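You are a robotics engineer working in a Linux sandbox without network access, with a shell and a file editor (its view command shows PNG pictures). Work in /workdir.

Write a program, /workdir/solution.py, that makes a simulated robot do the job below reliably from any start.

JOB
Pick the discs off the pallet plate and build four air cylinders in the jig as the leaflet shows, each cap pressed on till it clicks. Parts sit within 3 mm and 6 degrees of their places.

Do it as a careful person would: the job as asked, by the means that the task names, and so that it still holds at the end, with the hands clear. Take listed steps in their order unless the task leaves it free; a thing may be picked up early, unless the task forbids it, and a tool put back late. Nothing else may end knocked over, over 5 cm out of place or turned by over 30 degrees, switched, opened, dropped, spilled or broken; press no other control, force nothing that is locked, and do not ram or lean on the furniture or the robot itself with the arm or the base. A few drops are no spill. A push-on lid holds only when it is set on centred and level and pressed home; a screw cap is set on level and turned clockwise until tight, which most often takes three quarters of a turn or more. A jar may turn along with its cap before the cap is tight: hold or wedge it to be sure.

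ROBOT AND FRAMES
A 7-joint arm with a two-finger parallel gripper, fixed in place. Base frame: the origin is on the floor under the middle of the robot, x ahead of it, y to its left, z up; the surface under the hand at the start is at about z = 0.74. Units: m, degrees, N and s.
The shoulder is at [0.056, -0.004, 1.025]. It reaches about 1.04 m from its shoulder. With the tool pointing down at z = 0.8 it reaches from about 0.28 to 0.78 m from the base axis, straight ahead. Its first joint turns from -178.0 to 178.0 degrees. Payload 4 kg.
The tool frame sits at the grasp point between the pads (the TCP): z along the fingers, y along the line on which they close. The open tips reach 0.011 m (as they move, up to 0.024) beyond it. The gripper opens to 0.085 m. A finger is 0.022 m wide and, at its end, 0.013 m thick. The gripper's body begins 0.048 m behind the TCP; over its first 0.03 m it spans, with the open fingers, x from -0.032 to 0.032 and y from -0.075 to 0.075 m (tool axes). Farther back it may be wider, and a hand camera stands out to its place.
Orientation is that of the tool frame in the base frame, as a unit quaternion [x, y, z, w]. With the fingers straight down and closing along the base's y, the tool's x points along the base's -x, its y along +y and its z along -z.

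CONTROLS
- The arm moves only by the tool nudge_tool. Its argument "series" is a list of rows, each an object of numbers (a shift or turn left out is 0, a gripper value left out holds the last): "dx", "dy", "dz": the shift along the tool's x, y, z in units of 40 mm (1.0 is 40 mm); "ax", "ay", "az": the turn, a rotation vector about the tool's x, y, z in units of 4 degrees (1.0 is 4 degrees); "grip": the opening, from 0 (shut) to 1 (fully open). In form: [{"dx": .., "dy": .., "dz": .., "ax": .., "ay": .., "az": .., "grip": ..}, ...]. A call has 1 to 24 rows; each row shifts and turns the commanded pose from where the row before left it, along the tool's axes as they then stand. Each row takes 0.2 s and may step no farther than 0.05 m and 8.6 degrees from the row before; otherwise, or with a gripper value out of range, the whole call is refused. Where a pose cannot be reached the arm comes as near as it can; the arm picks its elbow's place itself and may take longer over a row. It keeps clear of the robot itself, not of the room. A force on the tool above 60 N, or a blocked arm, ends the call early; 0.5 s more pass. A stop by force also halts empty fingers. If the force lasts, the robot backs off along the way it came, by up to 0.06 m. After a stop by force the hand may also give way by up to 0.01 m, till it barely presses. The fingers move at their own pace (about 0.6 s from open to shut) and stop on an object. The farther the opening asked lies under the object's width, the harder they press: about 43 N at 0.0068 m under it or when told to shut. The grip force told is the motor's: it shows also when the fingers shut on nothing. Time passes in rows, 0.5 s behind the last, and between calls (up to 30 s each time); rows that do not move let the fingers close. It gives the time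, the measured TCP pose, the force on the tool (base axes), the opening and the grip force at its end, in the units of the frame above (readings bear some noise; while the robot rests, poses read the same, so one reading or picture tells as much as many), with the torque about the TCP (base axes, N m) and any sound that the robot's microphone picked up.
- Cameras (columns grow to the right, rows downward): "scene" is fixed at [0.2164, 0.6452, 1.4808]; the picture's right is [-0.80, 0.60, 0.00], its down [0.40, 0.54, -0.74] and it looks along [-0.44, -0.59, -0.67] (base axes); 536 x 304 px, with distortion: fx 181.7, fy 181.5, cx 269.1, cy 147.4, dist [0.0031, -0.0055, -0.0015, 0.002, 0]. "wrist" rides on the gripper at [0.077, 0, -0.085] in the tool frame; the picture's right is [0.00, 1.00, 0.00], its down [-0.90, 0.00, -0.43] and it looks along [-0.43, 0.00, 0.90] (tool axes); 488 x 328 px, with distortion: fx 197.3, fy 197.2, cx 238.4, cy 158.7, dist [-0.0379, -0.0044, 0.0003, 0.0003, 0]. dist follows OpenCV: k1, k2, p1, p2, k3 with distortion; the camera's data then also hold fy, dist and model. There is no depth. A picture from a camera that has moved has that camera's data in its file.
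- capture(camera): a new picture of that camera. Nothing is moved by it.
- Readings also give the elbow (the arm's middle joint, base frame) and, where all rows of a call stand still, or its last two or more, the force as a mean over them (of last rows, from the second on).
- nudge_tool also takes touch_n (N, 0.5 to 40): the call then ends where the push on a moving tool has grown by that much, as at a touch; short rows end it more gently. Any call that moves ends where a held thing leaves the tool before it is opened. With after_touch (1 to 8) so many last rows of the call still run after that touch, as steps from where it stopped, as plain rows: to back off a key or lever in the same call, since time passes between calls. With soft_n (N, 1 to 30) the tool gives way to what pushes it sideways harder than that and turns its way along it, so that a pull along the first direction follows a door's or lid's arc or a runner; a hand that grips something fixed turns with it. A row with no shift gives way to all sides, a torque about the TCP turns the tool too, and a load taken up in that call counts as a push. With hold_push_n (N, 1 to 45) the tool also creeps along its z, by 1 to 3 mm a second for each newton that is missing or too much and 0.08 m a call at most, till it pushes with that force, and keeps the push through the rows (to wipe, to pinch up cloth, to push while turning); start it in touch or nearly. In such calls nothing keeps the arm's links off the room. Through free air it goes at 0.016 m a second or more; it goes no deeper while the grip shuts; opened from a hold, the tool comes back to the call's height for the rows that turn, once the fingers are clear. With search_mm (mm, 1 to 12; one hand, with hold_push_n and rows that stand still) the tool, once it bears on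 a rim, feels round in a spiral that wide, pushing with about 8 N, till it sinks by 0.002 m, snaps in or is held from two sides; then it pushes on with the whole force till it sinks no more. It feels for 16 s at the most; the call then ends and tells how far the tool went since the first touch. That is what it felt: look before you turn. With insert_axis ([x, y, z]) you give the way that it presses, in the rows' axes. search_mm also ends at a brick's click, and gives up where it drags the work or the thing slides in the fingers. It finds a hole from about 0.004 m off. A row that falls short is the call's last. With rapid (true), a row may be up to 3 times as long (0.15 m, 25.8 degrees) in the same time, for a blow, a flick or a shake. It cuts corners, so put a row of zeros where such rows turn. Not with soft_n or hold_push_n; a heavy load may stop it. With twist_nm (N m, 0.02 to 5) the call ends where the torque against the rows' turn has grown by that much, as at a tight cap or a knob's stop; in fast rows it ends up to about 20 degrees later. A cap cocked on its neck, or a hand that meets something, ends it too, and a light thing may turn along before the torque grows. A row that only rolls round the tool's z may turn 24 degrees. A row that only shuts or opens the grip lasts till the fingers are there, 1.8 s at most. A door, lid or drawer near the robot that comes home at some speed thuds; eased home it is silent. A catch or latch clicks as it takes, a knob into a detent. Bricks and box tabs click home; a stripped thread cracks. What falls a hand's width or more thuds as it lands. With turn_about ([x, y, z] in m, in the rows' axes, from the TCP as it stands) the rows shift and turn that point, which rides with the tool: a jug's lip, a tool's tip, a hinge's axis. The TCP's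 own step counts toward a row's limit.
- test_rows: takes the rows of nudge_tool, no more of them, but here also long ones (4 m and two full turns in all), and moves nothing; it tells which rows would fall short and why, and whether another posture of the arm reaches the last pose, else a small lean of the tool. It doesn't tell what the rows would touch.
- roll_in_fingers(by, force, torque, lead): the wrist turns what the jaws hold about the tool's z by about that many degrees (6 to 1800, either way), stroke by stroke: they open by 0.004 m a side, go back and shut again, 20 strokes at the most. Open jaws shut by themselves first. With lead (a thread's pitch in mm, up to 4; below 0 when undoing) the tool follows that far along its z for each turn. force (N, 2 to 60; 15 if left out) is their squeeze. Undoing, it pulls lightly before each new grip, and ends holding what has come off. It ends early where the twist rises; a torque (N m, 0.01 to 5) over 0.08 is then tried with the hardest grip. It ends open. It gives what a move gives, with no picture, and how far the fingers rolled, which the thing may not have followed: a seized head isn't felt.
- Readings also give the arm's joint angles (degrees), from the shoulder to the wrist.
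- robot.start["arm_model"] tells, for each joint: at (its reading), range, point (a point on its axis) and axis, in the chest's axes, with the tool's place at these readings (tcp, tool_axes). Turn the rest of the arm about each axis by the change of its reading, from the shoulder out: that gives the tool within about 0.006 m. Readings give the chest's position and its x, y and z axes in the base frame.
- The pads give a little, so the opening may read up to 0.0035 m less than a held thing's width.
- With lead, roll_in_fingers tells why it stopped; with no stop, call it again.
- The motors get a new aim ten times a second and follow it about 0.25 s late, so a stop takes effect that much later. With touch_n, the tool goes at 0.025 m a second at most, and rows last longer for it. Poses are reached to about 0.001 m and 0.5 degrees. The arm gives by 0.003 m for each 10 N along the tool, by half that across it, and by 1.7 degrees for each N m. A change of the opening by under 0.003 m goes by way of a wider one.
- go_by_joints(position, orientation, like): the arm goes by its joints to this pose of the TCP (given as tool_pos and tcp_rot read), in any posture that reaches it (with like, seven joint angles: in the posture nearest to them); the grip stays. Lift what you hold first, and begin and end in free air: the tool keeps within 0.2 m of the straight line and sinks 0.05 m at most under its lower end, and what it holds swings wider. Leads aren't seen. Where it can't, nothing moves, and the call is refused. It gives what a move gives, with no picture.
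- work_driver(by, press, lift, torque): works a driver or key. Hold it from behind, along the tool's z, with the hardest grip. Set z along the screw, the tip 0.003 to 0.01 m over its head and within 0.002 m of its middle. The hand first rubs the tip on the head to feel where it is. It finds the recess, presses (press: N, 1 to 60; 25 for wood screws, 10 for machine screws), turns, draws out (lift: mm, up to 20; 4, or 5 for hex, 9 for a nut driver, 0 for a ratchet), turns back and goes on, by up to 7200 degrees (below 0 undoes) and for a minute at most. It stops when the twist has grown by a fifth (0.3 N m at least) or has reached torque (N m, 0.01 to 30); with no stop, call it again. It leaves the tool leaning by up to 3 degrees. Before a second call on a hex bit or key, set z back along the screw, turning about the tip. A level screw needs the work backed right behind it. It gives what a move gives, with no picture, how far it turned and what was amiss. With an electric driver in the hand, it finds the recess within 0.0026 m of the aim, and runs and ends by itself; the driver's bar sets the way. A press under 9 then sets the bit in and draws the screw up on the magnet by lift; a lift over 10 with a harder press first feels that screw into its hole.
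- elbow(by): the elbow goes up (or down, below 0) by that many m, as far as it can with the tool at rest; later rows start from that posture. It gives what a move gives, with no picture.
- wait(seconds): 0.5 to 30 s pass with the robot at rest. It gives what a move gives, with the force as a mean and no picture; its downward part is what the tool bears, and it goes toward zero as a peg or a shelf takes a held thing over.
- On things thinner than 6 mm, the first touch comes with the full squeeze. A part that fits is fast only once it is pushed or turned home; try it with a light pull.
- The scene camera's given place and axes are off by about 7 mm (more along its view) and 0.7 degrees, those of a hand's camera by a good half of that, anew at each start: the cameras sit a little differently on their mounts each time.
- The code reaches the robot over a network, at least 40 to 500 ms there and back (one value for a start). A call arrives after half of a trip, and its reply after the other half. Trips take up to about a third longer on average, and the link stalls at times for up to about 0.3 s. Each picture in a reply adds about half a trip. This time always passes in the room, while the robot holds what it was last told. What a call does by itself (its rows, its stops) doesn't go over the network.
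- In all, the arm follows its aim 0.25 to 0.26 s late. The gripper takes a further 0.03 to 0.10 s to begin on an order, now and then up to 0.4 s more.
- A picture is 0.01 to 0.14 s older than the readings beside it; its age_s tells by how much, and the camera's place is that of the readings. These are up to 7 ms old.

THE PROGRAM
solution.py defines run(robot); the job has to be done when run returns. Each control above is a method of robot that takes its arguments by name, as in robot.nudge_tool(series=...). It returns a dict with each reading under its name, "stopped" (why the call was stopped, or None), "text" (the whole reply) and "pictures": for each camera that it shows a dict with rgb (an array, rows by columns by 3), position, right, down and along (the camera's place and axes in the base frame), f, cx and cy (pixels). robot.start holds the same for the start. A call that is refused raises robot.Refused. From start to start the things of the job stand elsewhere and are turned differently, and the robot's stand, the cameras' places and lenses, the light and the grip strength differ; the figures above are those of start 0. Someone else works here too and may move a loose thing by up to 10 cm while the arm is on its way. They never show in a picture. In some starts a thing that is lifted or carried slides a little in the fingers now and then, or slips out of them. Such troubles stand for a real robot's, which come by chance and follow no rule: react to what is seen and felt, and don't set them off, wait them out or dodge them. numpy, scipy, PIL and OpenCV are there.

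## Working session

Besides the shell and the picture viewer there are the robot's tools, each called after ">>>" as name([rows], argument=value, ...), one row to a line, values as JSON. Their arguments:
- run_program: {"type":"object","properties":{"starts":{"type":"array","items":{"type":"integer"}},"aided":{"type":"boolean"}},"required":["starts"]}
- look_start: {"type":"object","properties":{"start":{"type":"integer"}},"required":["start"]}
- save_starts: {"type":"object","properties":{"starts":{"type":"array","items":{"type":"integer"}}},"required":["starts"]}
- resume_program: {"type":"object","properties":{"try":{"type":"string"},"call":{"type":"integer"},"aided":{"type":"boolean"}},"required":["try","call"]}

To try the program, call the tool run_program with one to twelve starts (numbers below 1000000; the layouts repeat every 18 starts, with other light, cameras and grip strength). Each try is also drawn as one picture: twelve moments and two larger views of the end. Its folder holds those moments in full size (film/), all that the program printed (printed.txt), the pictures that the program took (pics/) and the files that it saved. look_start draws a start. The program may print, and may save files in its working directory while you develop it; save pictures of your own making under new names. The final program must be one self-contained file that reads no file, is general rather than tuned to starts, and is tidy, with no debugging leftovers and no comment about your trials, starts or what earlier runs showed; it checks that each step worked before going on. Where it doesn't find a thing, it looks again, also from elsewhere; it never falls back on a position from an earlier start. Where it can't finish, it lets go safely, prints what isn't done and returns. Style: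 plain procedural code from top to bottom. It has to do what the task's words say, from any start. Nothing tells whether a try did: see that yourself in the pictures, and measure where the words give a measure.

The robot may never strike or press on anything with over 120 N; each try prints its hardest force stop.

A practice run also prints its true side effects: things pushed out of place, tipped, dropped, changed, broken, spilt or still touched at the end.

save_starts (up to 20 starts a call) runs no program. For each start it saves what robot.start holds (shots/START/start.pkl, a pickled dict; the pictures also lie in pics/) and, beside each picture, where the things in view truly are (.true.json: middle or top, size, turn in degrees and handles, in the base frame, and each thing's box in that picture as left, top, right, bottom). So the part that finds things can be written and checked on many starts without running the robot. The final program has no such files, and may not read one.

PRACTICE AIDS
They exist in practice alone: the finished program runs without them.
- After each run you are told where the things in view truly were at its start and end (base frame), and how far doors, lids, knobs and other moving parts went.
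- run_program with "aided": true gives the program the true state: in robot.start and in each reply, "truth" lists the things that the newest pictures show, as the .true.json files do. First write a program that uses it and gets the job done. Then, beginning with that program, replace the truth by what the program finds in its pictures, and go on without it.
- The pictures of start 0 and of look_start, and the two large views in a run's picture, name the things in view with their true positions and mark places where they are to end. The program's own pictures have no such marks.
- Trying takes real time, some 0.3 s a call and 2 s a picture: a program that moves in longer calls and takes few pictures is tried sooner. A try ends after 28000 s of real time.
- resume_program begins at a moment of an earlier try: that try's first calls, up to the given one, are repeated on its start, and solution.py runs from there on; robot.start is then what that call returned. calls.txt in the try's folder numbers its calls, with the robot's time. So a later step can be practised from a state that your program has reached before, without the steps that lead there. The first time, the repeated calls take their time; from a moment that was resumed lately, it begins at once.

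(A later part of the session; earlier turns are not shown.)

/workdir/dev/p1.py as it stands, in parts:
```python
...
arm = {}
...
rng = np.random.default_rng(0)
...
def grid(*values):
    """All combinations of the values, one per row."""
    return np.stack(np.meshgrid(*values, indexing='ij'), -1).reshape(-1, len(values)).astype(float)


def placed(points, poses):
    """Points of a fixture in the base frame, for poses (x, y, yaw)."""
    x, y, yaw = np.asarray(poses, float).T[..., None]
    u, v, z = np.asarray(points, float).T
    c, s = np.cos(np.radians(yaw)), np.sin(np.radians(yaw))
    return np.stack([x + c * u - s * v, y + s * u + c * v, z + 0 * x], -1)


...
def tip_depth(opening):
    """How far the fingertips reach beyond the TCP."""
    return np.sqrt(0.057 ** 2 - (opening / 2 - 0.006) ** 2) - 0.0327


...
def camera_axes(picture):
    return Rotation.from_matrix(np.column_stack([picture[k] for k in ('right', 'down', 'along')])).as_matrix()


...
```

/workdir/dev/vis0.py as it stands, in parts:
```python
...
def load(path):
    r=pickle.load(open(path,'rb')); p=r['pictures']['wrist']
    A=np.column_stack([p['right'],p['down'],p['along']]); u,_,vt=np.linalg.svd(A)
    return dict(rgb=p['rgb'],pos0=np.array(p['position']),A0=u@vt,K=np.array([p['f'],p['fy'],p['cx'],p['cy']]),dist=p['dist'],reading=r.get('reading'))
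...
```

View /workdir/v/x.png

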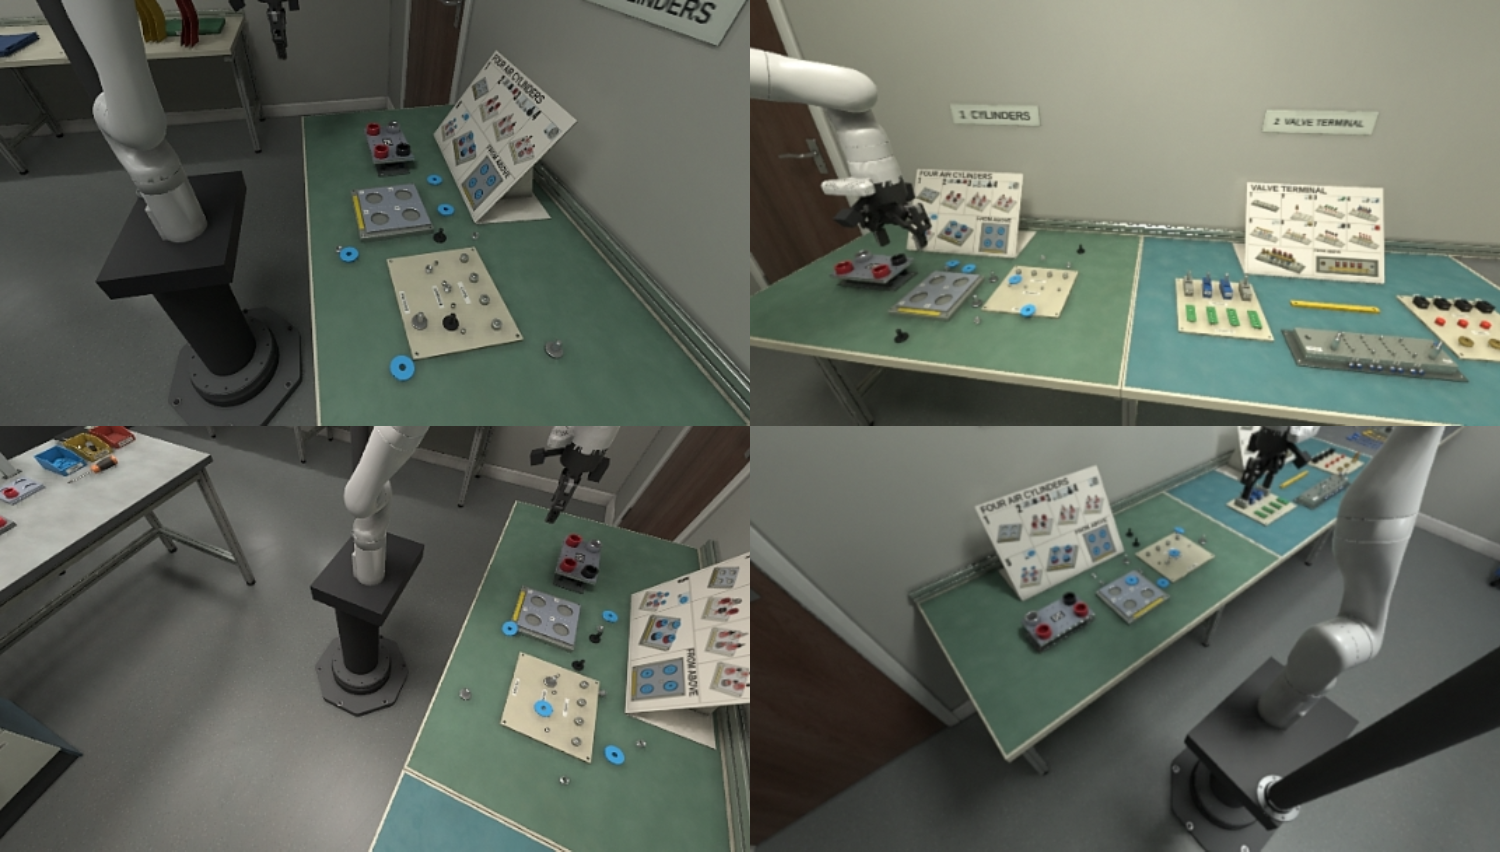

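```bash
cd /workdir && cat > dev/p2.py <<'EOF'


def ramp(value, low, high):
    return np.clip((value - low) / (high - low), 0, 1)


def make_view(picture, pos, opening):
    """A picture with its camera's data, its colour classes and the part that the fingers leave free."""
    axes = camera_axes(picture)
    tone = np.log(cv2.GaussianBlur(picture['rgb'].astype(np.float32), (0, 0), 0.6) + 12)
    view = {'axes': axes, 'pos': pos + axes @ arm['mount_pos'], 'tone': tone, 'rgb': picture['rgb'],
            'lens': [picture[k] for k in ('f', 'fy', 'cx', 'cy')] + list(picture['dist'])}
    red, green, blue = tone.transpose(2, 0, 1)
    view['green'] = ramp(np.minimum(green - red, green - blue), 0.05, 0.15)
    view['yellow'] = ramp(np.minimum(red, green) - blue, 0.35, 0.7)
    view['blue'] = ramp(blue - red, 0.1, 0.35)
    view['red'] = ramp(red - green, 0.2, 0.5)
    free = np.ones(red.shape, np.uint8)
    for block in hand_blocks(opening)[:5]:
        corners = project(view, pos + grid(*block) @ arm['mount_rot'] @ axes.T)
        cv2.fillConvexPoly(free, cv2.convexHull(np.clip(corners, -3000, 3000).astype(np.int32)), 0)
    view['free'] = cv2.erode(free, np.ones((7, 7)), borderValue=0).astype(np.float32)
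    return view


def hand_blocks(opening):
    """The hand as boxes in tool axes: two pads, two links, body, camera and wrist."""
    side, tip = opening / 2, tip_depth(opening)
    blocks = [[(-0.011, 0.011), (sign * side, sign * (side + 0.013)), (tip - 0.04, tip)] for sign in (-1, 1)]
    blocks += [[(-0.019, 0.019), (sign * (side + 0.002), sign * (side + 0.028)), (-0.06, tip - 0.04)]
               for sign in (-1, 1)]
    return blocks + [[(-0.035, 0.035), (-0.075, 0.075), (-0.08, -0.052)],
                     [(0.03, 0.1), (-0.05, 0.05), (-0.13, -0.075)],
                     [(-0.048, 0.048), (-0.048, 0.048), (-0.35, -0.08)]]


def eye(view):
    """The camera's place and axes, with the error of its mount taken out."""
    error = arm['mount_error']
    return view['pos'] + view['axes'] @ error[:3], view['axes'] @ Rotation.from_rotvec(error[3:]).as_matrix()


def project(view, points):
    pos, axes = eye(view)
    fx, fy, cx, cy, k1, k2, p1, p2, k3 = view['lens']
    local = (points - pos) @ axes
    depth = np.maximum(local[..., 2], 1e-4)
    x, y = local[..., 0] / depth, local[..., 1] / depth
    r = np.minimum(x * x + y * y, 3.0)
    gain = 1 + r * (k1 + r * (k2 + r * k3))
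    return np.stack([fx * (x * gain + 2 * p1 * x * y + p2 * (r + 2 * x * x)) + cx,
                     fy * (y * gain + 2 * p2 * x * y + p1 * (r + 2 * y * y)) + cy], -1)


def sample(image, pixels):
    """The image's values at a table of pixel places; 0 outside of it."""
    return cv2.remap(image, np.clip(pixels, -9, 9999).astype(np.float32), None, cv2.INTER_LINEAR)


def level_grid(centre, half, cell):
    """A level square of points."""
    steps = np.arange(-round(half / cell), round(half / cell) + 1) * cell
    return centre + grid(steps, steps, [0]).reshape(len(steps), len(steps), 3)


def evolve(score, seeds, spread, rounds=14, size=200):
    """Improve the best seeds by ever smaller random changes; gives the best one and its score."""
    seeds = np.array(seeds, float)
    values = np.concatenate([score(seeds[k:k + 1000]) for k in range(0, len(seeds), 1000)])
    for k in range(rounds):
        best = np.argsort(-values)[:size // 8]
        base, plus, minus = seeds[best[rng.integers(len(best), size=(3, size))]]
        trials = base + 0.5 * (plus - minus) + rng.normal(size=base.shape) * spread * 0.75 ** k
        seeds, values = np.vstack([seeds[best], trials]), np.r_[values[best], score(trials)]
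    return seeds[values.argmax()], values.max()


# ---------------------------------------------------------------- fixtures

def outline(x0, x1, y0, y1, z, offsets):
    """Points round a level rectangle, so far outside of its edges."""
    along = np.linspace(0.12, 0.88, 5)
    return np.vstack([np.vstack([grid([x0 - d, x1 + d], y0 + (y1 - y0) * along, [z]),
                                 grid(x0 + (x1 - x0) * along, [y0 - d, y1 + d], [z])]) for d in offsets])


def find_fixture(views, marks, region):
    """The pose (x, y, yaw) at which the marks (points, colour, wanted or not) fit best, and how well."""
    def score(poses):
        total = 0
        for points, colour, sign in marks:
            votes, seen = 0, 0
            for view in views:
                pixels = project(view, placed(points, poses))
                free = sample(view['free'], pixels)
                votes, seen = votes + free * (2 * sample(view[colour], pixels) - 1), seen + free
            total = total + sign * (votes / (seen + 0.2)).mean(1)
        return total / len(marks)
    return evolve(score, rng.uniform(*region, (4000, 3)), [0.01, 0.01, 4], 16)


def track_mark(view, reference, point):
    """The pixel at which a view shows what the reference shows at a point of the jig, or None."""
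    cell, reach = 0.00025, 32
    patches = []
    for source, half in ((view, 0.006 + reach * cell), (reference, 0.006)):
        pixels = project(source, level_grid(point, half, cell))
        if sample(source['free'], pixels).min() < 1:
            return None
        patches.append(sample(source['tone'], pixels)[..., 2].copy())
    match = cv2.matchTemplate(*patches, cv2.TM_CCOEFF_NORMED)
    peak = np.array(np.unravel_index(match.argmax(), match.shape))
    if match.max() < 0.7 or np.abs(peak - reach).max() == reach:
        return None
    lines = match[peak[0] - 1:peak[0] + 2, peak[1]], match[peak[0], peak[1] - 1:peak[1] + 2]
    fine = [(c - a) / (4 * b - 2 * a - 2 * c) for a, b, c in lines]
    return project(view, point + np.r_[peak + fine - reach, 0] * cell)


def calibrate(views, marks):
    """Find the error of the camera's mount at which all views agree on the marks; gives the misfit."""
    heights = marks[:, 2]
    for _ in range(4):
        sightings = [(view, k, track_mark(view, views[0], mark)) for view in views for k, mark in enumerate(marks)]
        sightings = [s for s in sightings if s[2] is not None]
        if len(sightings) < 3 * len(marks):
            return np.inf

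        def misfit(x):
            arm['mount_error'], points = x[:6], x[6:].reshape(-1, 3)
            return np.concatenate([project(view, points[k]) - pixel for view, k, pixel in sightings]
                                  + [x[:3] / 0.02, x[3:6] / 0.05, (points[:, 2] - heights) / 0.002])

        fit = least_squares(misfit, np.r_[arm['mount_error'], marks.ravel()],
                            loss='soft_l1', f_scale=0.3, x_scale='jac')
        arm['mount_error'], marks = fit.x[:6], fit.x[6:].reshape(-1, 3)
    arm['dbg'] = marks, len(sightings)
    return np.median(np.abs(fit.fun))
EOF
cat > dev/off.py <<'EOF'
# offline harness
import sys,pickle,time,json,glob,os
import numpy as np
np.set_printoptions(suppress=True,linewidth=170,precision=4)
def build(*parts):
    G={}
    exec(compile(''.join(open(f'/workdir/dev/{p}.py').read() for p in parts),'sol','exec'),G)
    return G
def open_data(G,path):
    d=pickle.load(open(path,'rb')); G['arm'].clear(); G['world'].clear(); G['arm']['heard']=[]
    G['note'](d['start']); G['set_up_camera'](d['start'])
    def mk(v):
        if isinstance(v,list): return [mk(x) for x in v]
        if isinstance(v,dict) and 'picture' in v: return G['make_view'](v['picture'],v['pos'],v['opening'])
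        if isinstance(v,dict): return {k:mk(x) for k,x in v.items()}
        return v
    return {k:(mk(v) if k!='start' else v) for k,v in d.items()}
def mosaic(G,views,centre,half,cell,key='rgb'):
    P=G['level_grid'](np.array(centre),half,cell); S=[];
    for v in views:
        uv=G['project'](v,P); f=G['sample'](v['free'],uv)>0.99
        im=G['sample'](v[key],uv).astype(np.float32); im[~f]=np.nan; S.append(im)
    import warnings; warnings.simplefilter('ignore')
    return np.nan_to_num(np.nanmedian(S,0))
EOF
cat > dev/t3.py <<'EOF'
exec(open('/workdir/dev/off.py').read())
G=build('p1','p2'); globals().update(G)
out=[]
for s in (8,12):
    d=open_data(G,f'runs/012_start{s}/data.pkl')
    marks=[(grid([-0.083],np.linspace(-.05,.05,9),[0.757]),'yellow',1),(outline(-0.088,-0.078,-.057,.057,.757,[0.008]),'yellow',-1),
       (outline(-0.09,0.08,-.083,.083,.757,[-0.008,-0.03]),'green',-1),(outline(-0.09,0.08,-.083,.083,.757,[0.008,0.025]),'green',1)]
    t=time.time(); J,v=find_fixture([d['home']],marks,([0.3,-0.35,-30],[0.85,0.35,30])); print(J,v,d['J'],time.time()-t)
    J,v=find_fixture(d['cal'],marks,(J-[.02,.02,5],J+[.02,.02,5])); print(J,v)
    M=placed([(x-0.026,y+0.026,0.762) for x in (-.0375,.0375) for y in (-.0375,.0375)]+[(-.083,y,.757) for y in (-.055,.055)],J)
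    t=time.time(); print(calibrate(d['cal'],M),arm['mount_error'],arm['dbg'],time.time()-t)
    J=d['J']
    a=mosaic(G,d['cal'],[J[0],J[1],0.762],0.12,0.0004)
    b=mosaic(G,d['survey'],[J[0]+0.055,J[1]-0.255,0.748],0.15,0.0005)
    c=mosaic(G,d['survey'],[J[0]+0.04,J[1]+0.25,0.789],0.15,0.0005)
    out.append(np.hstack([a,b,c]))
cv2.imwrite('v/x.png',np.vstack(out)[...,::-1])
v=d['cal'][1]; im=v['rgb'].copy(); im[v['free']<1,0]=160; cv2.imwrite('v/y.png',im[...,::-1])
EOF
python3 dev/t3.py
```

```text
[ 0.6522 -0.0353  0.1717] 0.79925984 [ 0.65 -0.03  0.76] 0.10298347473144531
[ 0.6445 -0.0262  2.1733] 0.81306505Traceback (most recent call last):
  File "/workdir/dev/t3.py", line 11, in <module>
    t=time.time(); print(calibrate(d['cal'],M),arm['mount_error'],arm['dbg'],time.time()-t)
                                                                  ~~~^^^^^^^
KeyError: 'dbg'
```

View /workdir/v/x.png

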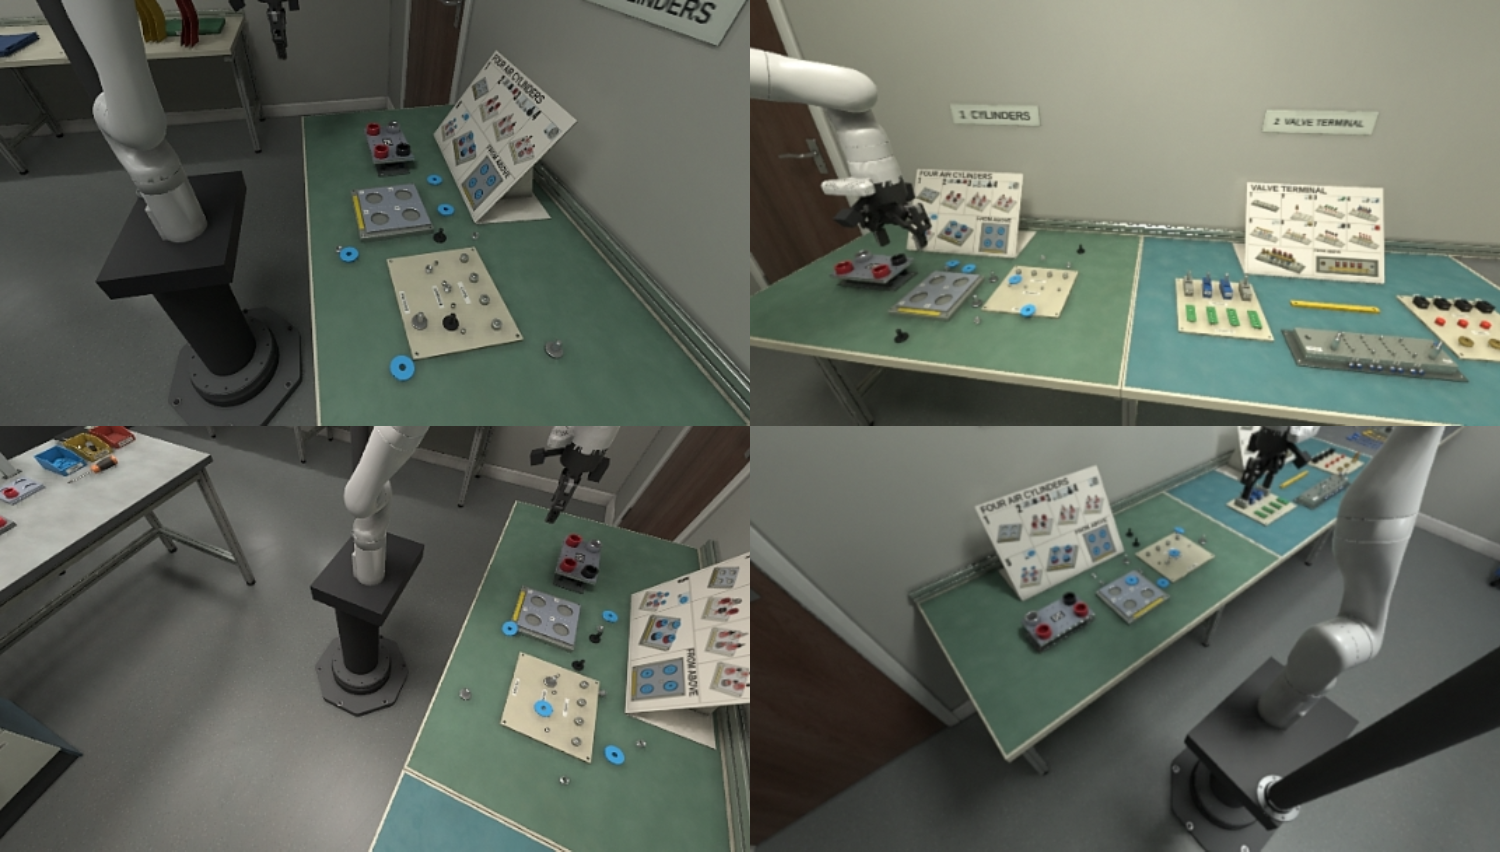

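View /workdir/v/y.png

```text
The path /workdir/v/y.png does not exist. Please provide a valid path.
```

```bash
cd /workdir && cat > dev/t4.py <<'EOF'
exec(open('/workdir/dev/off.py').read())
G=build('p1','p2'); globals().update(G)
out=[]
for s in (8,12):
    d=open_data(G,f'runs/012_start{s}/data.pkl'); J=d['J']
    M=placed([(x-0.026,y+0.026,0.762) for x in (-.0375,.0375) for y in (-.0375,.0375)]+[(-.083,y,.757) for y in (-.055,.055)],[J[0],J[1],0])
    row=[]
    for v in d['cal']:
        a=mosaic(G,[v],[J[0],J[1],0.762],0.11,0.0008)
        for m in M: cv2.circle(a,(int((m[1]-J[1]+.11)/.0008),int((m[0]-J[0]+.11)/.0008)),2,(255,0,0),-1)
        row.append(a)
        print([track_mark(v,d['cal'][0],m) is not None for m in M])
    out.append(np.hstack(row))
cv2.imwrite('v/x.png',np.vstack(out)[...,::-1])
EOF
python3 dev/t4.py
```

```text
[True, True, True, True, True, True]
[True, True, True, True, False, True]
[False, True, True, False, False, True]
[False, False, True, False, False, False]
[False, False, True, True, True, True]
[False, False, True, False, True, True]
[True, True, True, True, True, True]
[True, False, True, True, True, True]
[True, False, True, False, False, False]
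[True, False, True, False, False, False]
[False, False, True, True, True, True]
[True, False, True, False, True, True][ WARN:0@1.762] global loadsave.cpp:1063 imwrite_ Unsupported depth image for selected encoder is fallbacked to CV_8U.
```

View /workdir/v/x.png

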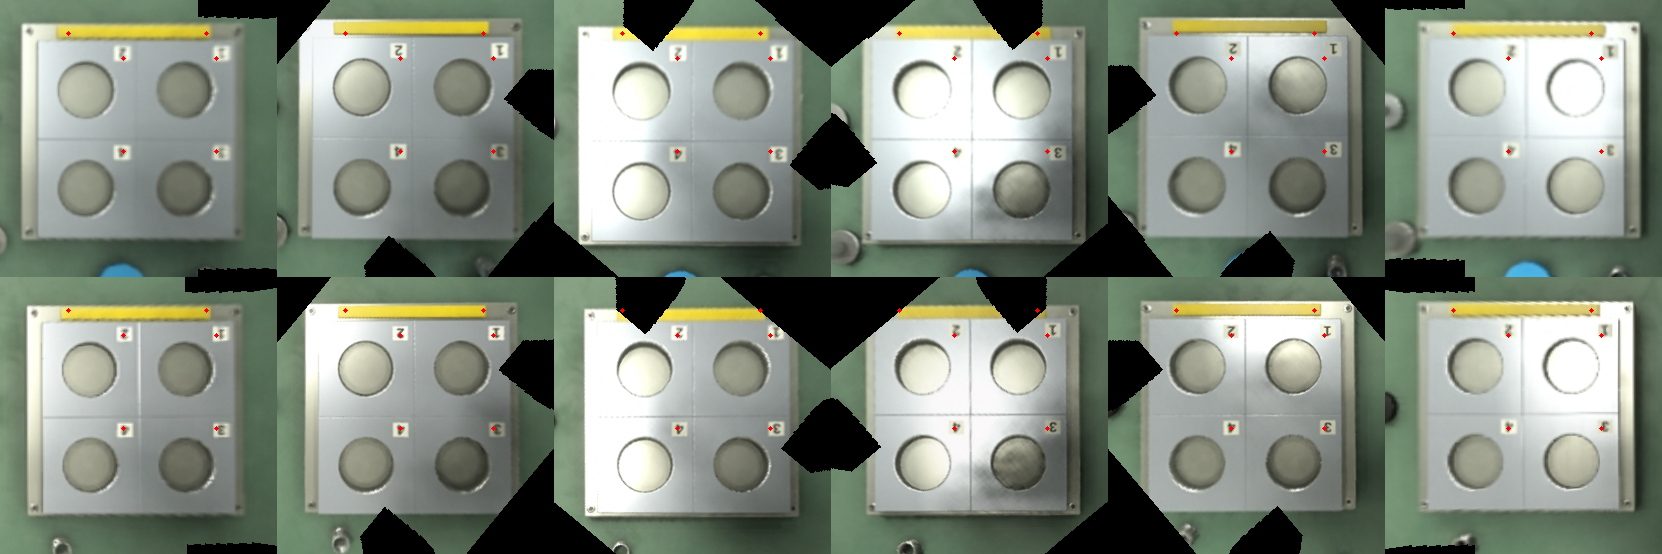

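```bash
cd /workdir && python3 - <<'EOF'
s=open('dev/p2.py').read()
a=s.index('def track_mark')
s=s[:a]+'''def track_mark(view, point, reference, reference_point):
    """The pixel near a point at which a view shows what the reference shows at its point, or None."""
    cell, reach = 0.00025, 16
    patches = []
    for source, centre, half in ((view, point, 0.005 + reach * cell), (reference, reference_point, 0.005)):
        pixels = project(source, level_grid(centre, half, cell))
        if sample(source['free'], pixels).min() < 1:
            return None
        red, _, blue = sample(source['tone'], pixels).transpose(2, 0, 1)
        patches.append(red - blue if point[2] < JIG_TOP - 0.003 else red.copy())
    match = cv2.matchTemplate(*patches, cv2.TM_CCOEFF_NORMED)
    peak = np.array(np.unravel_index(match.argmax(), match.shape))
    if match.max() < 0.65 or np.abs(peak - reach).max() == reach:
        return None
    lines = match[peak[0] - 1:peak[0] + 2, peak[1]], match[peak[0], peak[1] - 1:peak[1] + 2]
    fine = [(c - a) / (4 * b - 2 * a - 2 * c) for a, b, c in lines]
    return project(view, point + np.r_[peak + fine - reach, 0] * cell)


def calibrate(views, jig):
    """Find the error of the camera's mount at which all views agree on the jig's marks; gives the misfit."""
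    near = (jig - [0.015, 0.015, 3], jig + [0.015, 0.015, 3])
    guesses = [placed(JIG_MARKS, find_fixture([view], JIG_LOOK, near)[0]) for view in views]
    marks = np.mean(guesses, 0)
    for _ in range(3):
        sightings = [(view, k, track_mark(view, guess[k], views[0], guesses[0][k]))
                     for view, guess in zip(views, guesses) for k in range(len(marks))]
        sightings = [s for s in sightings if s[2] is not None]
        if len(sightings) < 3 * len(marks):
            return np.inf

        def misfit(x):
            arm['mount_error'], points = x[:6], x[6:].reshape(-1, 3)
            return np.concatenate([project(view, points[k]) - pixel for view, k, pixel in sightings]
                                  + [x[:3] / 0.02, x[3:6] / 0.05, (points - JIG_MARKS)[:, 2] / 0.002])

        fit = least_squares(misfit, np.r_[arm['mount_error'], marks.ravel()],
                            loss='soft_l1', f_scale=0.3, x_scale='jac')
        arm['mount_error'], marks = fit.x[:6], fit.x[6:].reshape(-1, 3)
        guesses = [marks] * len(views)
    arm['dbg'] = marks, len(sightings)
    return np.median(np.abs(fit.fun))


JIG_TOP = 0.762
JIG_MARKS = np.vstack([grid([-0.068, 0.01], [-0.009, 0.069], [JIG_TOP]), grid([-0.084], [-0.058, 0.058], [0.757])])
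STRIPE = (-0.089, -0.079, -0.058, 0.058, 0.757)
JIG_BASE = (-0.092, 0.08, -0.086, 0.086, 0.756)
JIG_LOOK = [(outline(*STRIPE, [-0.001, -0.004]), 'yellow', 1), (outline(*STRIPE, [0.001, 0.005]), 'yellow', -1),
            (outline(*JIG_BASE, [-0.003, -0.015, -0.04]), 'green', -1), (outline(*JIG_BASE, [0.008, 0.025]), 'green', 1)]
'''
open('dev/p2.py','w').write(s)
EOF
cat > dev/t3.py <<'EOF'
exec(open('/workdir/dev/off.py').read())
G=build('p1','p2'); globals().update(G)
out=[]
for s in (8,12):
    d=open_data(G,f'runs/012_start{s}/data.pkl')
    t=time.time(); J,v=find_fixture([d['home']],JIG_LOOK,([0.3,-0.35,-30],[0.85,0.35,30])); print(J,v,d['J'],time.time()-t)
    t=time.time(); print(calibrate(d['cal'][1:]+d['cal'][:1],J),arm['mount_error'],arm['dbg'][1],time.time()-t); print(arm['dbg'][0]-np.r_[d['J'][:2],0])
    J=d['J']
    a=mosaic(G,d['cal'],[J[0],J[1],0.762],0.12,0.0004)
    b=mosaic(G,d['survey'],[J[0]+0.055,J[1]-0.255,0.748],0.15,0.0005)
    c=mosaic(G,d['survey'],[J[0]+0.04,J[1]+0.25,0.789],0.15,0.0005)
    out.append(np.hstack([a,b,c]))
cv2.imwrite('v/x.png',np.vstack(out)[...,::-1].astype(np.uint8))
v=d['cal'][1]; im=v['rgb'].copy(); im[v['free']<1,0]=160; cv2.imwrite('v/y.png',im[...,::-1])
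EOF
python3 dev/t3.py
```

```text
[ 0.6528 -0.0335 -0.1731] 0.68221617 [ 0.65 -0.03  0.76] 0.1519756317138672Traceback (most recent call last):
  File "/workdir/dev/t3.py", line 7, in <module>
    t=time.time(); print(calibrate(d['cal'][1:]+d['cal'][:1],J),arm['mount_error'],arm['dbg'][1],time.time()-t); print(arm['dbg'][0]-np.r_[d['J'][:2],0])
                                                                                   ~~~^^^^^^^
KeyError: 'dbg'
```

View /workdir/v/x.png

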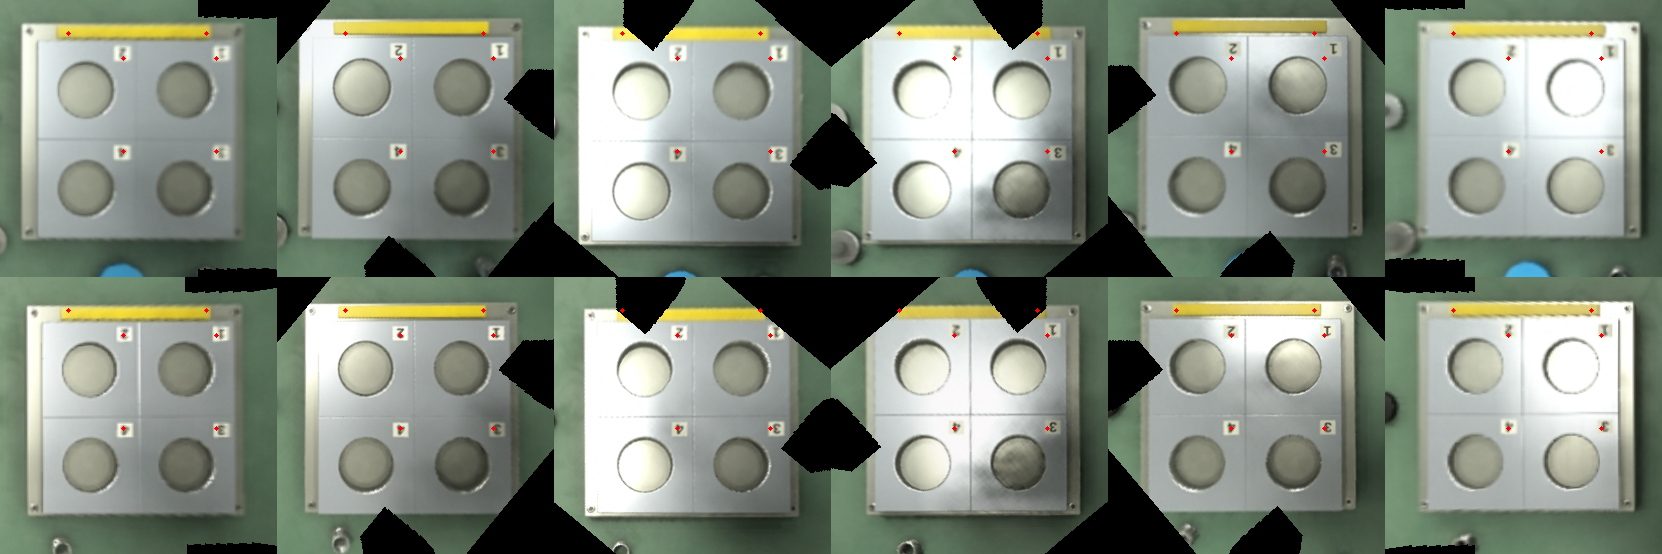

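View /workdir/v/y.png

```text
The path /workdir/v/y.png does not exist. Please provide a valid path.
```

```bash
cd /workdir && cat > dev/t4.py <<'EOF'
exec(open('/workdir/dev/off.py').read())
G=build('p1','p2'); globals().update(G)
out=[]
for s in (8,12):
    d=open_data(G,f'runs/012_start{s}/data.pkl'); J=np.r_[d['J'][:2],0]
    for v in d['cal']:
        p,sc=find_fixture([v],JIG_LOOK,(J-[.015,.015,3],J+[.015,.015,3])); print((p-J)*[1000,1000,1],sc)
        out.append(np.hstack([sample(v['rgb'],project(v,level_grid(m,0.012,0.00025))) for m in placed(JIG_MARKS,p)]))
cv2.imwrite('v/x.png',np.hstack([np.vstack(out[:6]),np.vstack(out[6:])])[...,::-1])
EOF
python3 dev/t4.py
```

```text
[-2.8291 -1.9066 -0.3443] 0.6527432
[-5.2834  4.5472  0.0992] 0.58461744
[-4.4906 -4.6993 -0.0417] 0.48280513
[-5.1231  4.4119 -1.856 ] 0.47983843
[-6.6461  0.9573 -0.0097] 0.5456488
[-4.6894  1.1683  0.5828] 0.5827521
[ 0.9624 -0.7208  0.122 ] 0.7064241
[ 0.2632  1.2178 -0.2469] 0.6905172
[-1.2324 -0.6786  0.2884] 0.5811122
[-3.5776  3.2653  0.3057] 0.55301714
[-1.5105  0.2501 -0.0176] 0.61596894
[-2.794  -1.0567  1.0612] 0.60653555
```

View /workdir/v/x.png

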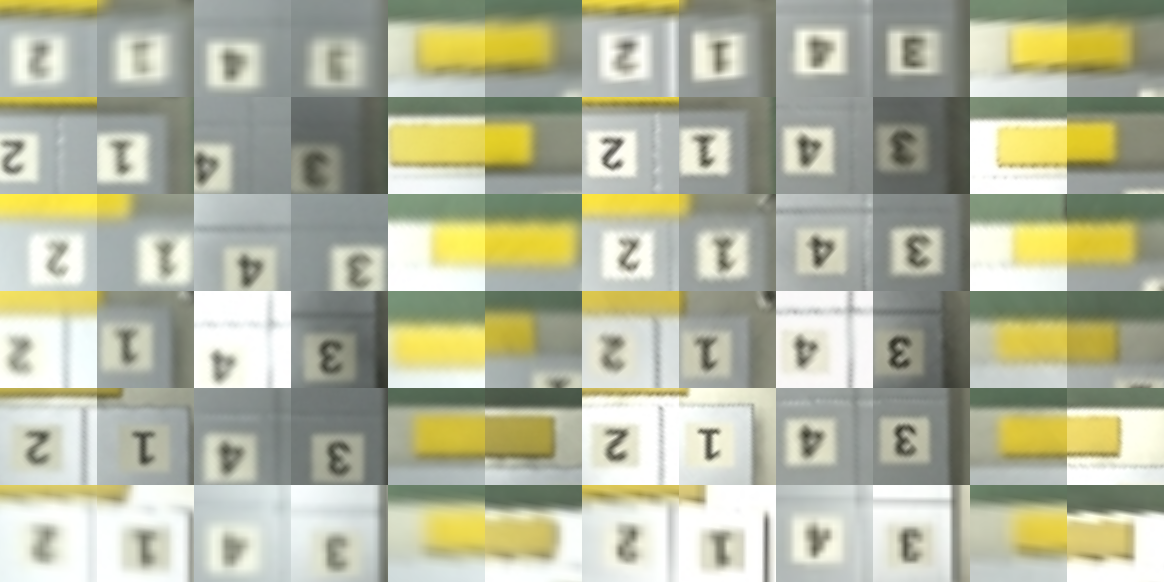

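```bash
cd /workdir && cat > dev/t3.py <<'EOF'
exec(open('/workdir/dev/off.py').read())
G=build('p1','p2'); 
G['STRIPE']=S=(-0.089,-0.078,-0.0605,0.0605,0.757); o=G['outline']; B=G['JIG_BASE']
G['JIG_LOOK']=[(o(*S,[-0.001,-0.002,-0.004]),'yellow',1),(o(*S,[0.001,0.002,0.004]),'yellow',-1)]
G['JIG_MARKS']=np.vstack([G['grid']([-0.067, 0.011], [-0.010, 0.068], [0.762]), G['grid']([-0.0835], [-0.06, 0.06], [0.757])])
globals().update(G)
out=[]
for s in (8,12):
    d=open_data(G,f'runs/012_start{s}/data.pkl'); J=np.r_[d['J'][:2],0]
    t=time.time(); print(calibrate(d['cal'][1:]+d['cal'][:1],J),arm['mount_error'],time.time()-t)
    if 'dbg' not in arm: continue
    print(arm['dbg'][1],arm['dbg'][0]-J)
    J=d['J']
    a=mosaic(G,d['cal'],[J[0],J[1],0.762],0.12,0.0004)
    b=mosaic(G,d['survey'],[J[0]+0.055,J[1]-0.255,0.748],0.15,0.0005)
    c=mosaic(G,d['survey'],[J[0]+0.04,J[1]+0.25,0.789],0.15,0.0005)
    out.append(np.hstack([a,b,c]))
cv2.imwrite('v/x.png',np.vstack(out)[...,::-1].astype(np.uint8))
v=d['cal'][1]; im=v['rgb'].copy(); im[v['free']<1,0]=160; cv2.imwrite('v/y.png',im[...,::-1])
EOF
python3 dev/t3.py
```

```text
0.12300339344746192 [ 0.001   0.0013  0.0113 -0.0006  0.0003 -0.009 ] 1.4706854820251465
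30 [[-0.0702 -0.0051  0.7606]
 [-0.0687  0.0667  0.7622]
 [ 0.0049 -0.0053  0.7619]
 [ 0.0044  0.0668  0.7621]
 [-0.0836 -0.0542  0.7572]
 [-0.0843  0.0588  0.7573]]
0.04980890963543061 [0.0004 0.0003 0.0019 0.0026 0.0036 0.0041] 1.2359564304351807
29 [[-0.0676 -0.0094  0.762 ]
 [-0.0673  0.0684  0.7621]
 [ 0.0094 -0.0094  0.762 ]
 [ 0.0097  0.0675  0.7621]
 [-0.0838 -0.059   0.757 ]
 [-0.0836  0.0602  0.757 ]]
```

View /workdir/v/x.png

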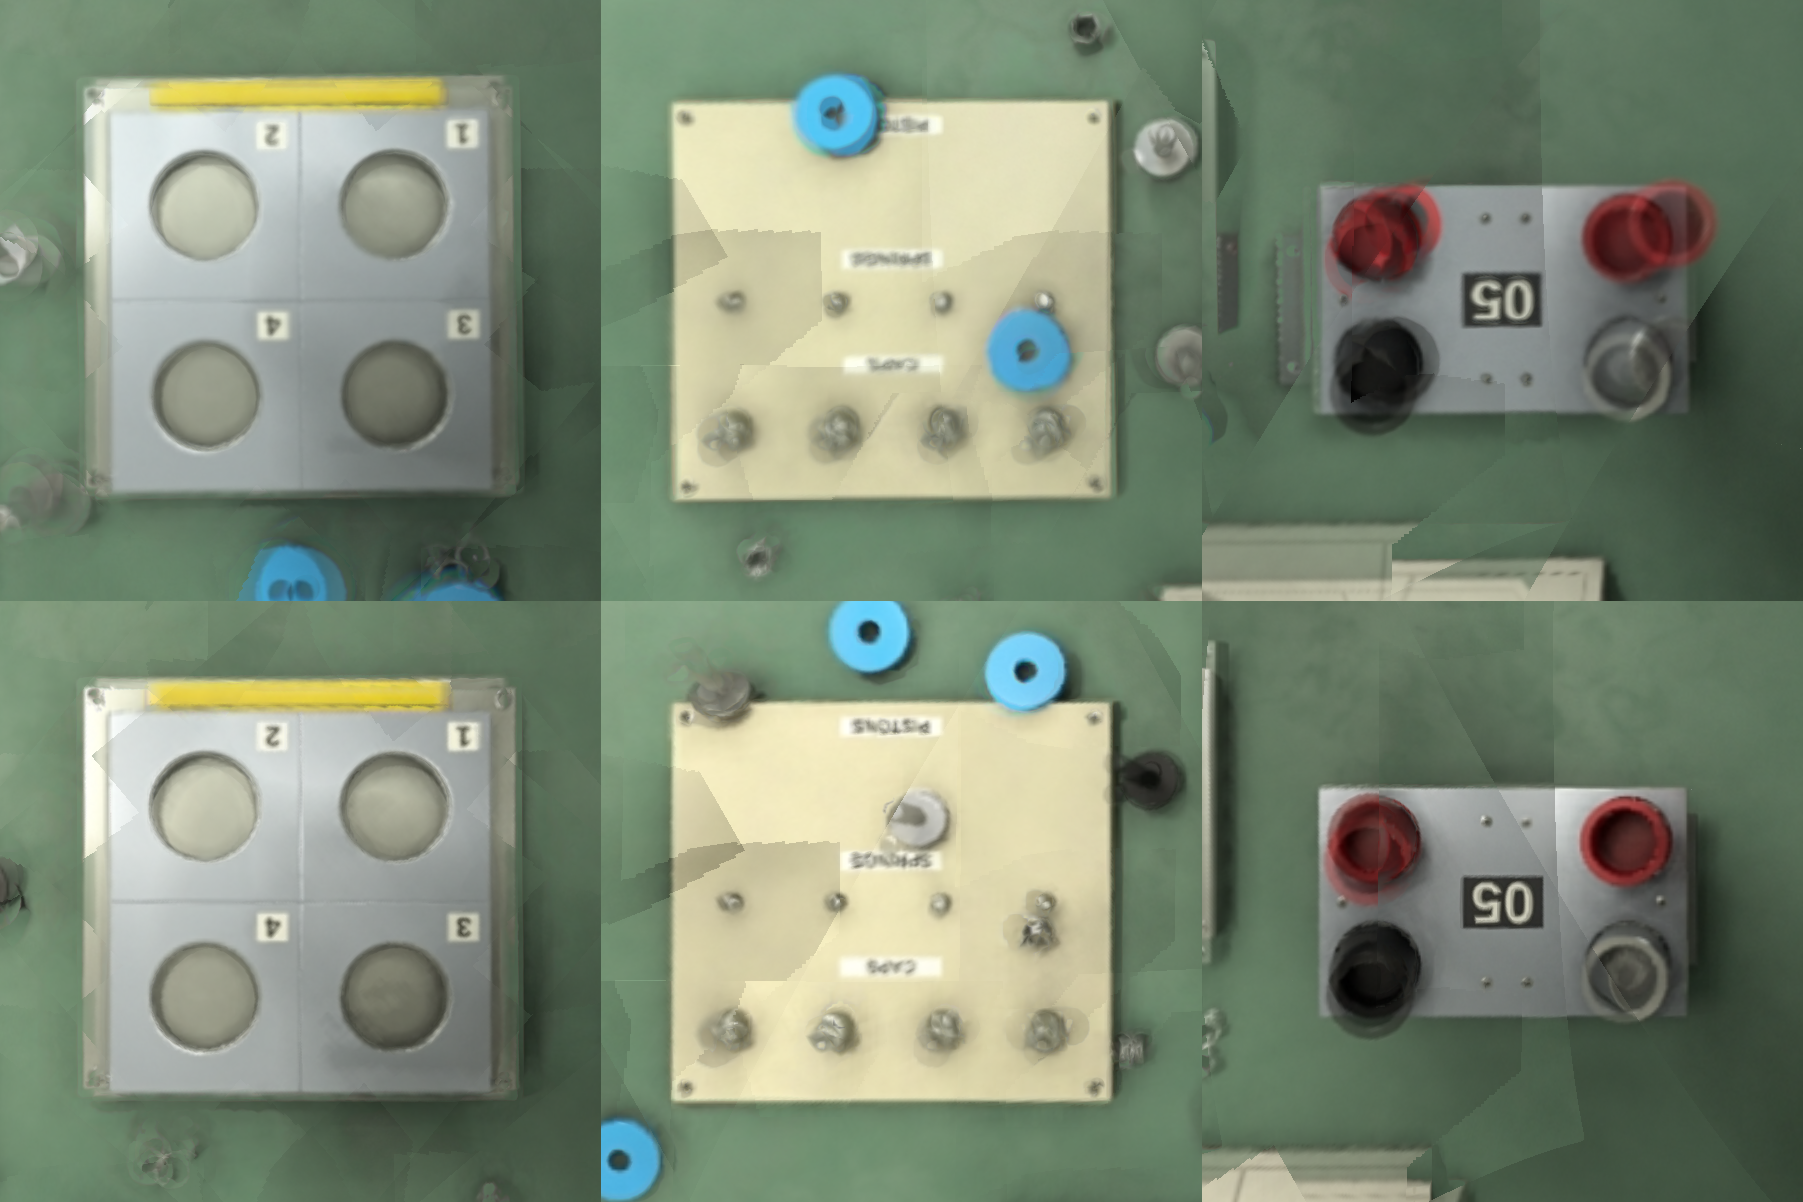

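View /workdir/v/y.png

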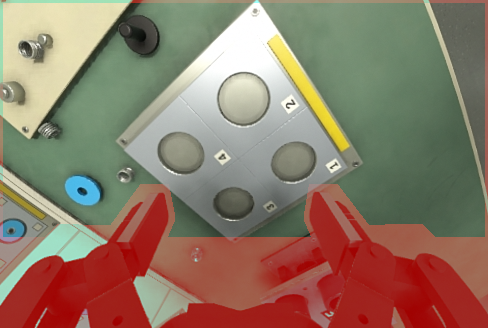

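```bash
cd /workdir && python3 - <<'EOF'
s=open('dev/p2.py').read()
a=s.index('JIG_TOP = 0.762')
s=s[:a]+'''JIG_TOP = 0.762
POCKETS = np.array([(-0.038, 0.038, JIG_TOP), (-0.038, -0.038, JIG_TOP), (0.038, 0.038, JIG_TOP), (0.038, -0.038, JIG_TOP)])
JIG_MARKS = np.vstack([POCKETS + [-0.028, 0.027, 0], grid([-0.082], [-0.059, 0.059], [0.757])])
STRIPE = (-0.0875, -0.0765, -0.059, 0.059, 0.757)
JIG_BASE = (-0.09, 0.08, -0.088, 0.088, 0.756)
RING = np.array([(np.cos(a), np.sin(a), 0) for a in np.radians(np.arange(0, 360, 15))])
JIG_LOOK = [(outline(*STRIPE, [-0.001, -0.004]), 'yellow', 1), (outline(*STRIPE, [0.001, 0.005]), 'yellow', -1),
            (outline(*JIG_BASE, [-0.005, -0.02, -0.04]), 'green', -1), (outline(*JIG_BASE, [0.012, 0.03]), 'green', 1),
            (np.vstack([pocket + 0.0215 * RING for pocket in POCKETS]), 'edge', 1)]
TRAY = (-0.1, 0.1, -0.11, 0.11, 0.748)
TRAY_LOOK = [(outline(*TRAY, [-0.001, -0.003, -0.008, -0.03, -0.06]), 'cream', 1),
             (outline(*TRAY, [-0.001, -0.002]), 'green', -1), (outline(*TRAY, [0.001, 0.002, 0.008, 0.025]), 'green', 1)]
PALLET = (-0.0575, 0.0575, -0.0925, 0.0925, 0.789)
PALLET_LOOK = [(outline(*PALLET, [-0.002, -0.008, -0.03]), 'green', -1), (outline(*PALLET, [0.002, 0.008, 0.03]), 'green', 1),
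               (outline(*PALLET, [-0.005]), 'cream', -1),
               (np.vstack([(-0.031, y, 0.805) + 0.012 * RING[::2] for y in (-0.063, 0.063)]), 'red', 1)]
'''
s=s.replace("""    free = np.ones(red.shape, np.uint8)
    for block in hand_blocks(opening)[:5]:""","""    view['cream'] = ramp(red - blue, 0.08, 0.16) * (1 - view['green']) * (1 - view['red']) * ramp(red, 4.4, 4.8)
    slopes = [cv2.Sobel(tone, -1, *order, scale=1 / 8) for order in ((1, 0), (0, 1))]
    view['edge'] = np.tanh(np.sqrt(np.square(slopes).sum((0, 3))) / 0.15)
    free = np.ones(red.shape, np.uint8)
    for block in hand_blocks(opening)[:4] + [[(-0.02, 0.02), (-0.075, 0.075), (-0.08, -0.048)]]:""")
open('dev/p2.py','w').write(s)
EOF
cat > dev/t3.py <<'EOF'
exec(open('/workdir/dev/off.py').read())
G=build('p1','p2'); globals().update(G)
out=[]
for s in (8,12):
    d=open_data(G,f'runs/012_start{s}/data.pkl')
    J,v=find_fixture([d['home']],JIG_LOOK,([0.3,-0.35,-30],[0.85,0.35,30])); print(J,v,d['J'])
    t=time.time(); print(calibrate(d['cal'][1:]+d['cal'][:1],J),arm['mount_error'],time.time()-t,arm['dbg'][1]); print(arm['dbg'][0][:,2])
    J,v=find_fixture(d['cal'],JIG_LOOK,(J-[.02,.02,3],J+[.02,.02,3])); print(J,v)
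    R=(J-[.3,.6,30],J+[.4,.6,30])
    for L in (TRAY_LOOK,PALLET_LOOK):
        t=time.time(); p,v=find_fixture(d['survey'],L,R); print(p-J*[1,1,0],v,time.time()-t)
    a=mosaic(G,d['survey']+d['cal']+[d['home']],[J[0]+0.1,J[1],0.74],0.7,0.002)[140:560]
    out.append(a)
cv2.imwrite('v/x.png',np.hstack(out)[...,::-1].astype(np.uint8))
EOF
python3 dev/t3.py; grep -h -i leaflet -r runs/*/printed.txt v/log.txt | head -3; python3 - <<'EOF'
import json,glob
for s in range(18):
    for f in glob.glob(f'/workdir/shots/{s}/pics/*true.json'):
        for x in json.load(open(f))['things']:
            if x['name'] not in ('cylinder disc','rod piston','cylinder cap','return spring'): print(s,x['name'],x['centre'],x['size'],x['yaw'],x['tilt'],x['foot_top_z'])
EOF
```

```text
[ 0.6514 -0.0346 -0.8388] 0.6176457 [ 0.65 -0.03  0.76]
0.08390988846944936 [ 0.0009  0.0018  0.0113  0.0022  0.0005 -0.0066] 2.0449934005737305 29
[0.7621 0.7619 0.762  0.762  0.757  0.757 ]
[ 0.6489 -0.0303  0.1542] 0.7127416
[ 0.0559 -0.2588  0.0226] 0.71955675 1.5409126281738281
[0.0407 0.2524 0.0888] 0.8280053 1.203742504119873
[0.6016 0.0201 0.0284] 0.66422296 [0.6  0.02 0.76]
0.07636757069320055 [0.0005 0.0003 0.0026 0.0029 0.0033 0.0049] 1.9553043842315674 34
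[0.762  0.7619 0.7621 0.762  0.7571 0.757 ]
[ 0.599   0.0195 -0.2434] 0.73716503
[ 0.0561 -0.2593 -0.2904] 0.7170718 1.565061092376709
[ 0.0402  0.2521 -1.1156] 0.8224029 1.2424306869506836
   ('leaflet', (0.782, 0.041, 0.873)) [0.42, 0.193, 0.265] -90.0 0 [0.74, 1.005]
4 pallet plate [0.54, 0.27, 0.767] [0.115, 0.185, 0.044] 0.0 0 [0.745, 0.789]
4 pallet plate [0.54, 0.27, 0.767] [0.115, 0.185, 0.044] 0.0 0 [0.745, 0.789]
5 leaflet [0.782, 0.041, 0.873] [0.42, 0.193, 0.265] -90.0 0 [0.74, 1.005]
5 leaflet [0.782, 0.041, 0.873] [0.42, 0.193, 0.265] -90.0 0 [0.74, 1.005]
7 pallet plate [0.49, 0.17, 0.767] [0.115, 0.185, 0.044] 0.0 0 [0.745, 0.789]
7 pallet plate [0.49, 0.17, 0.767] [0.115, 0.185, 0.044] 0.0 0 [0.745, 0.789]
8 pallet plate [0.69, 0.22, 0.767] [0.115, 0.185, 0.044] 0.0 0 [0.745, 0.789]
8 pallet plate [0.69, 0.22, 0.767] [0.115, 0.185, 0.044] 0.0 0 [0.745, 0.789]
9 pallet plate [0.49, 0.32, 0.767] [0.115, 0.185, 0.044] 0.0 0 [0.745, 0.789]
9 pallet plate [0.49, 0.32, 0.767] [0.115, 0.185, 0.044] 0.0 0 [0.745, 0.789]
13 pallet plate [0.64, 0.32, 0.767] [0.115, 0.185, 0.044] 0.0 0 [0.745, 0.789]
13 pallet plate [0.64, 0.32, 0.767] [0.115, 0.185, 0.044] 0.0 0 [0.745, 0.789]
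17 pallet plate [0.64, 0.17, 0.767] [0.115, 0.185, 0.044] 0.0 0 [0.745, 0.789]
17 pallet plate [0.64, 0.17, 0.767] [0.115, 0.185, 0.044] 0.0 0 [0.745, 0.789]
```

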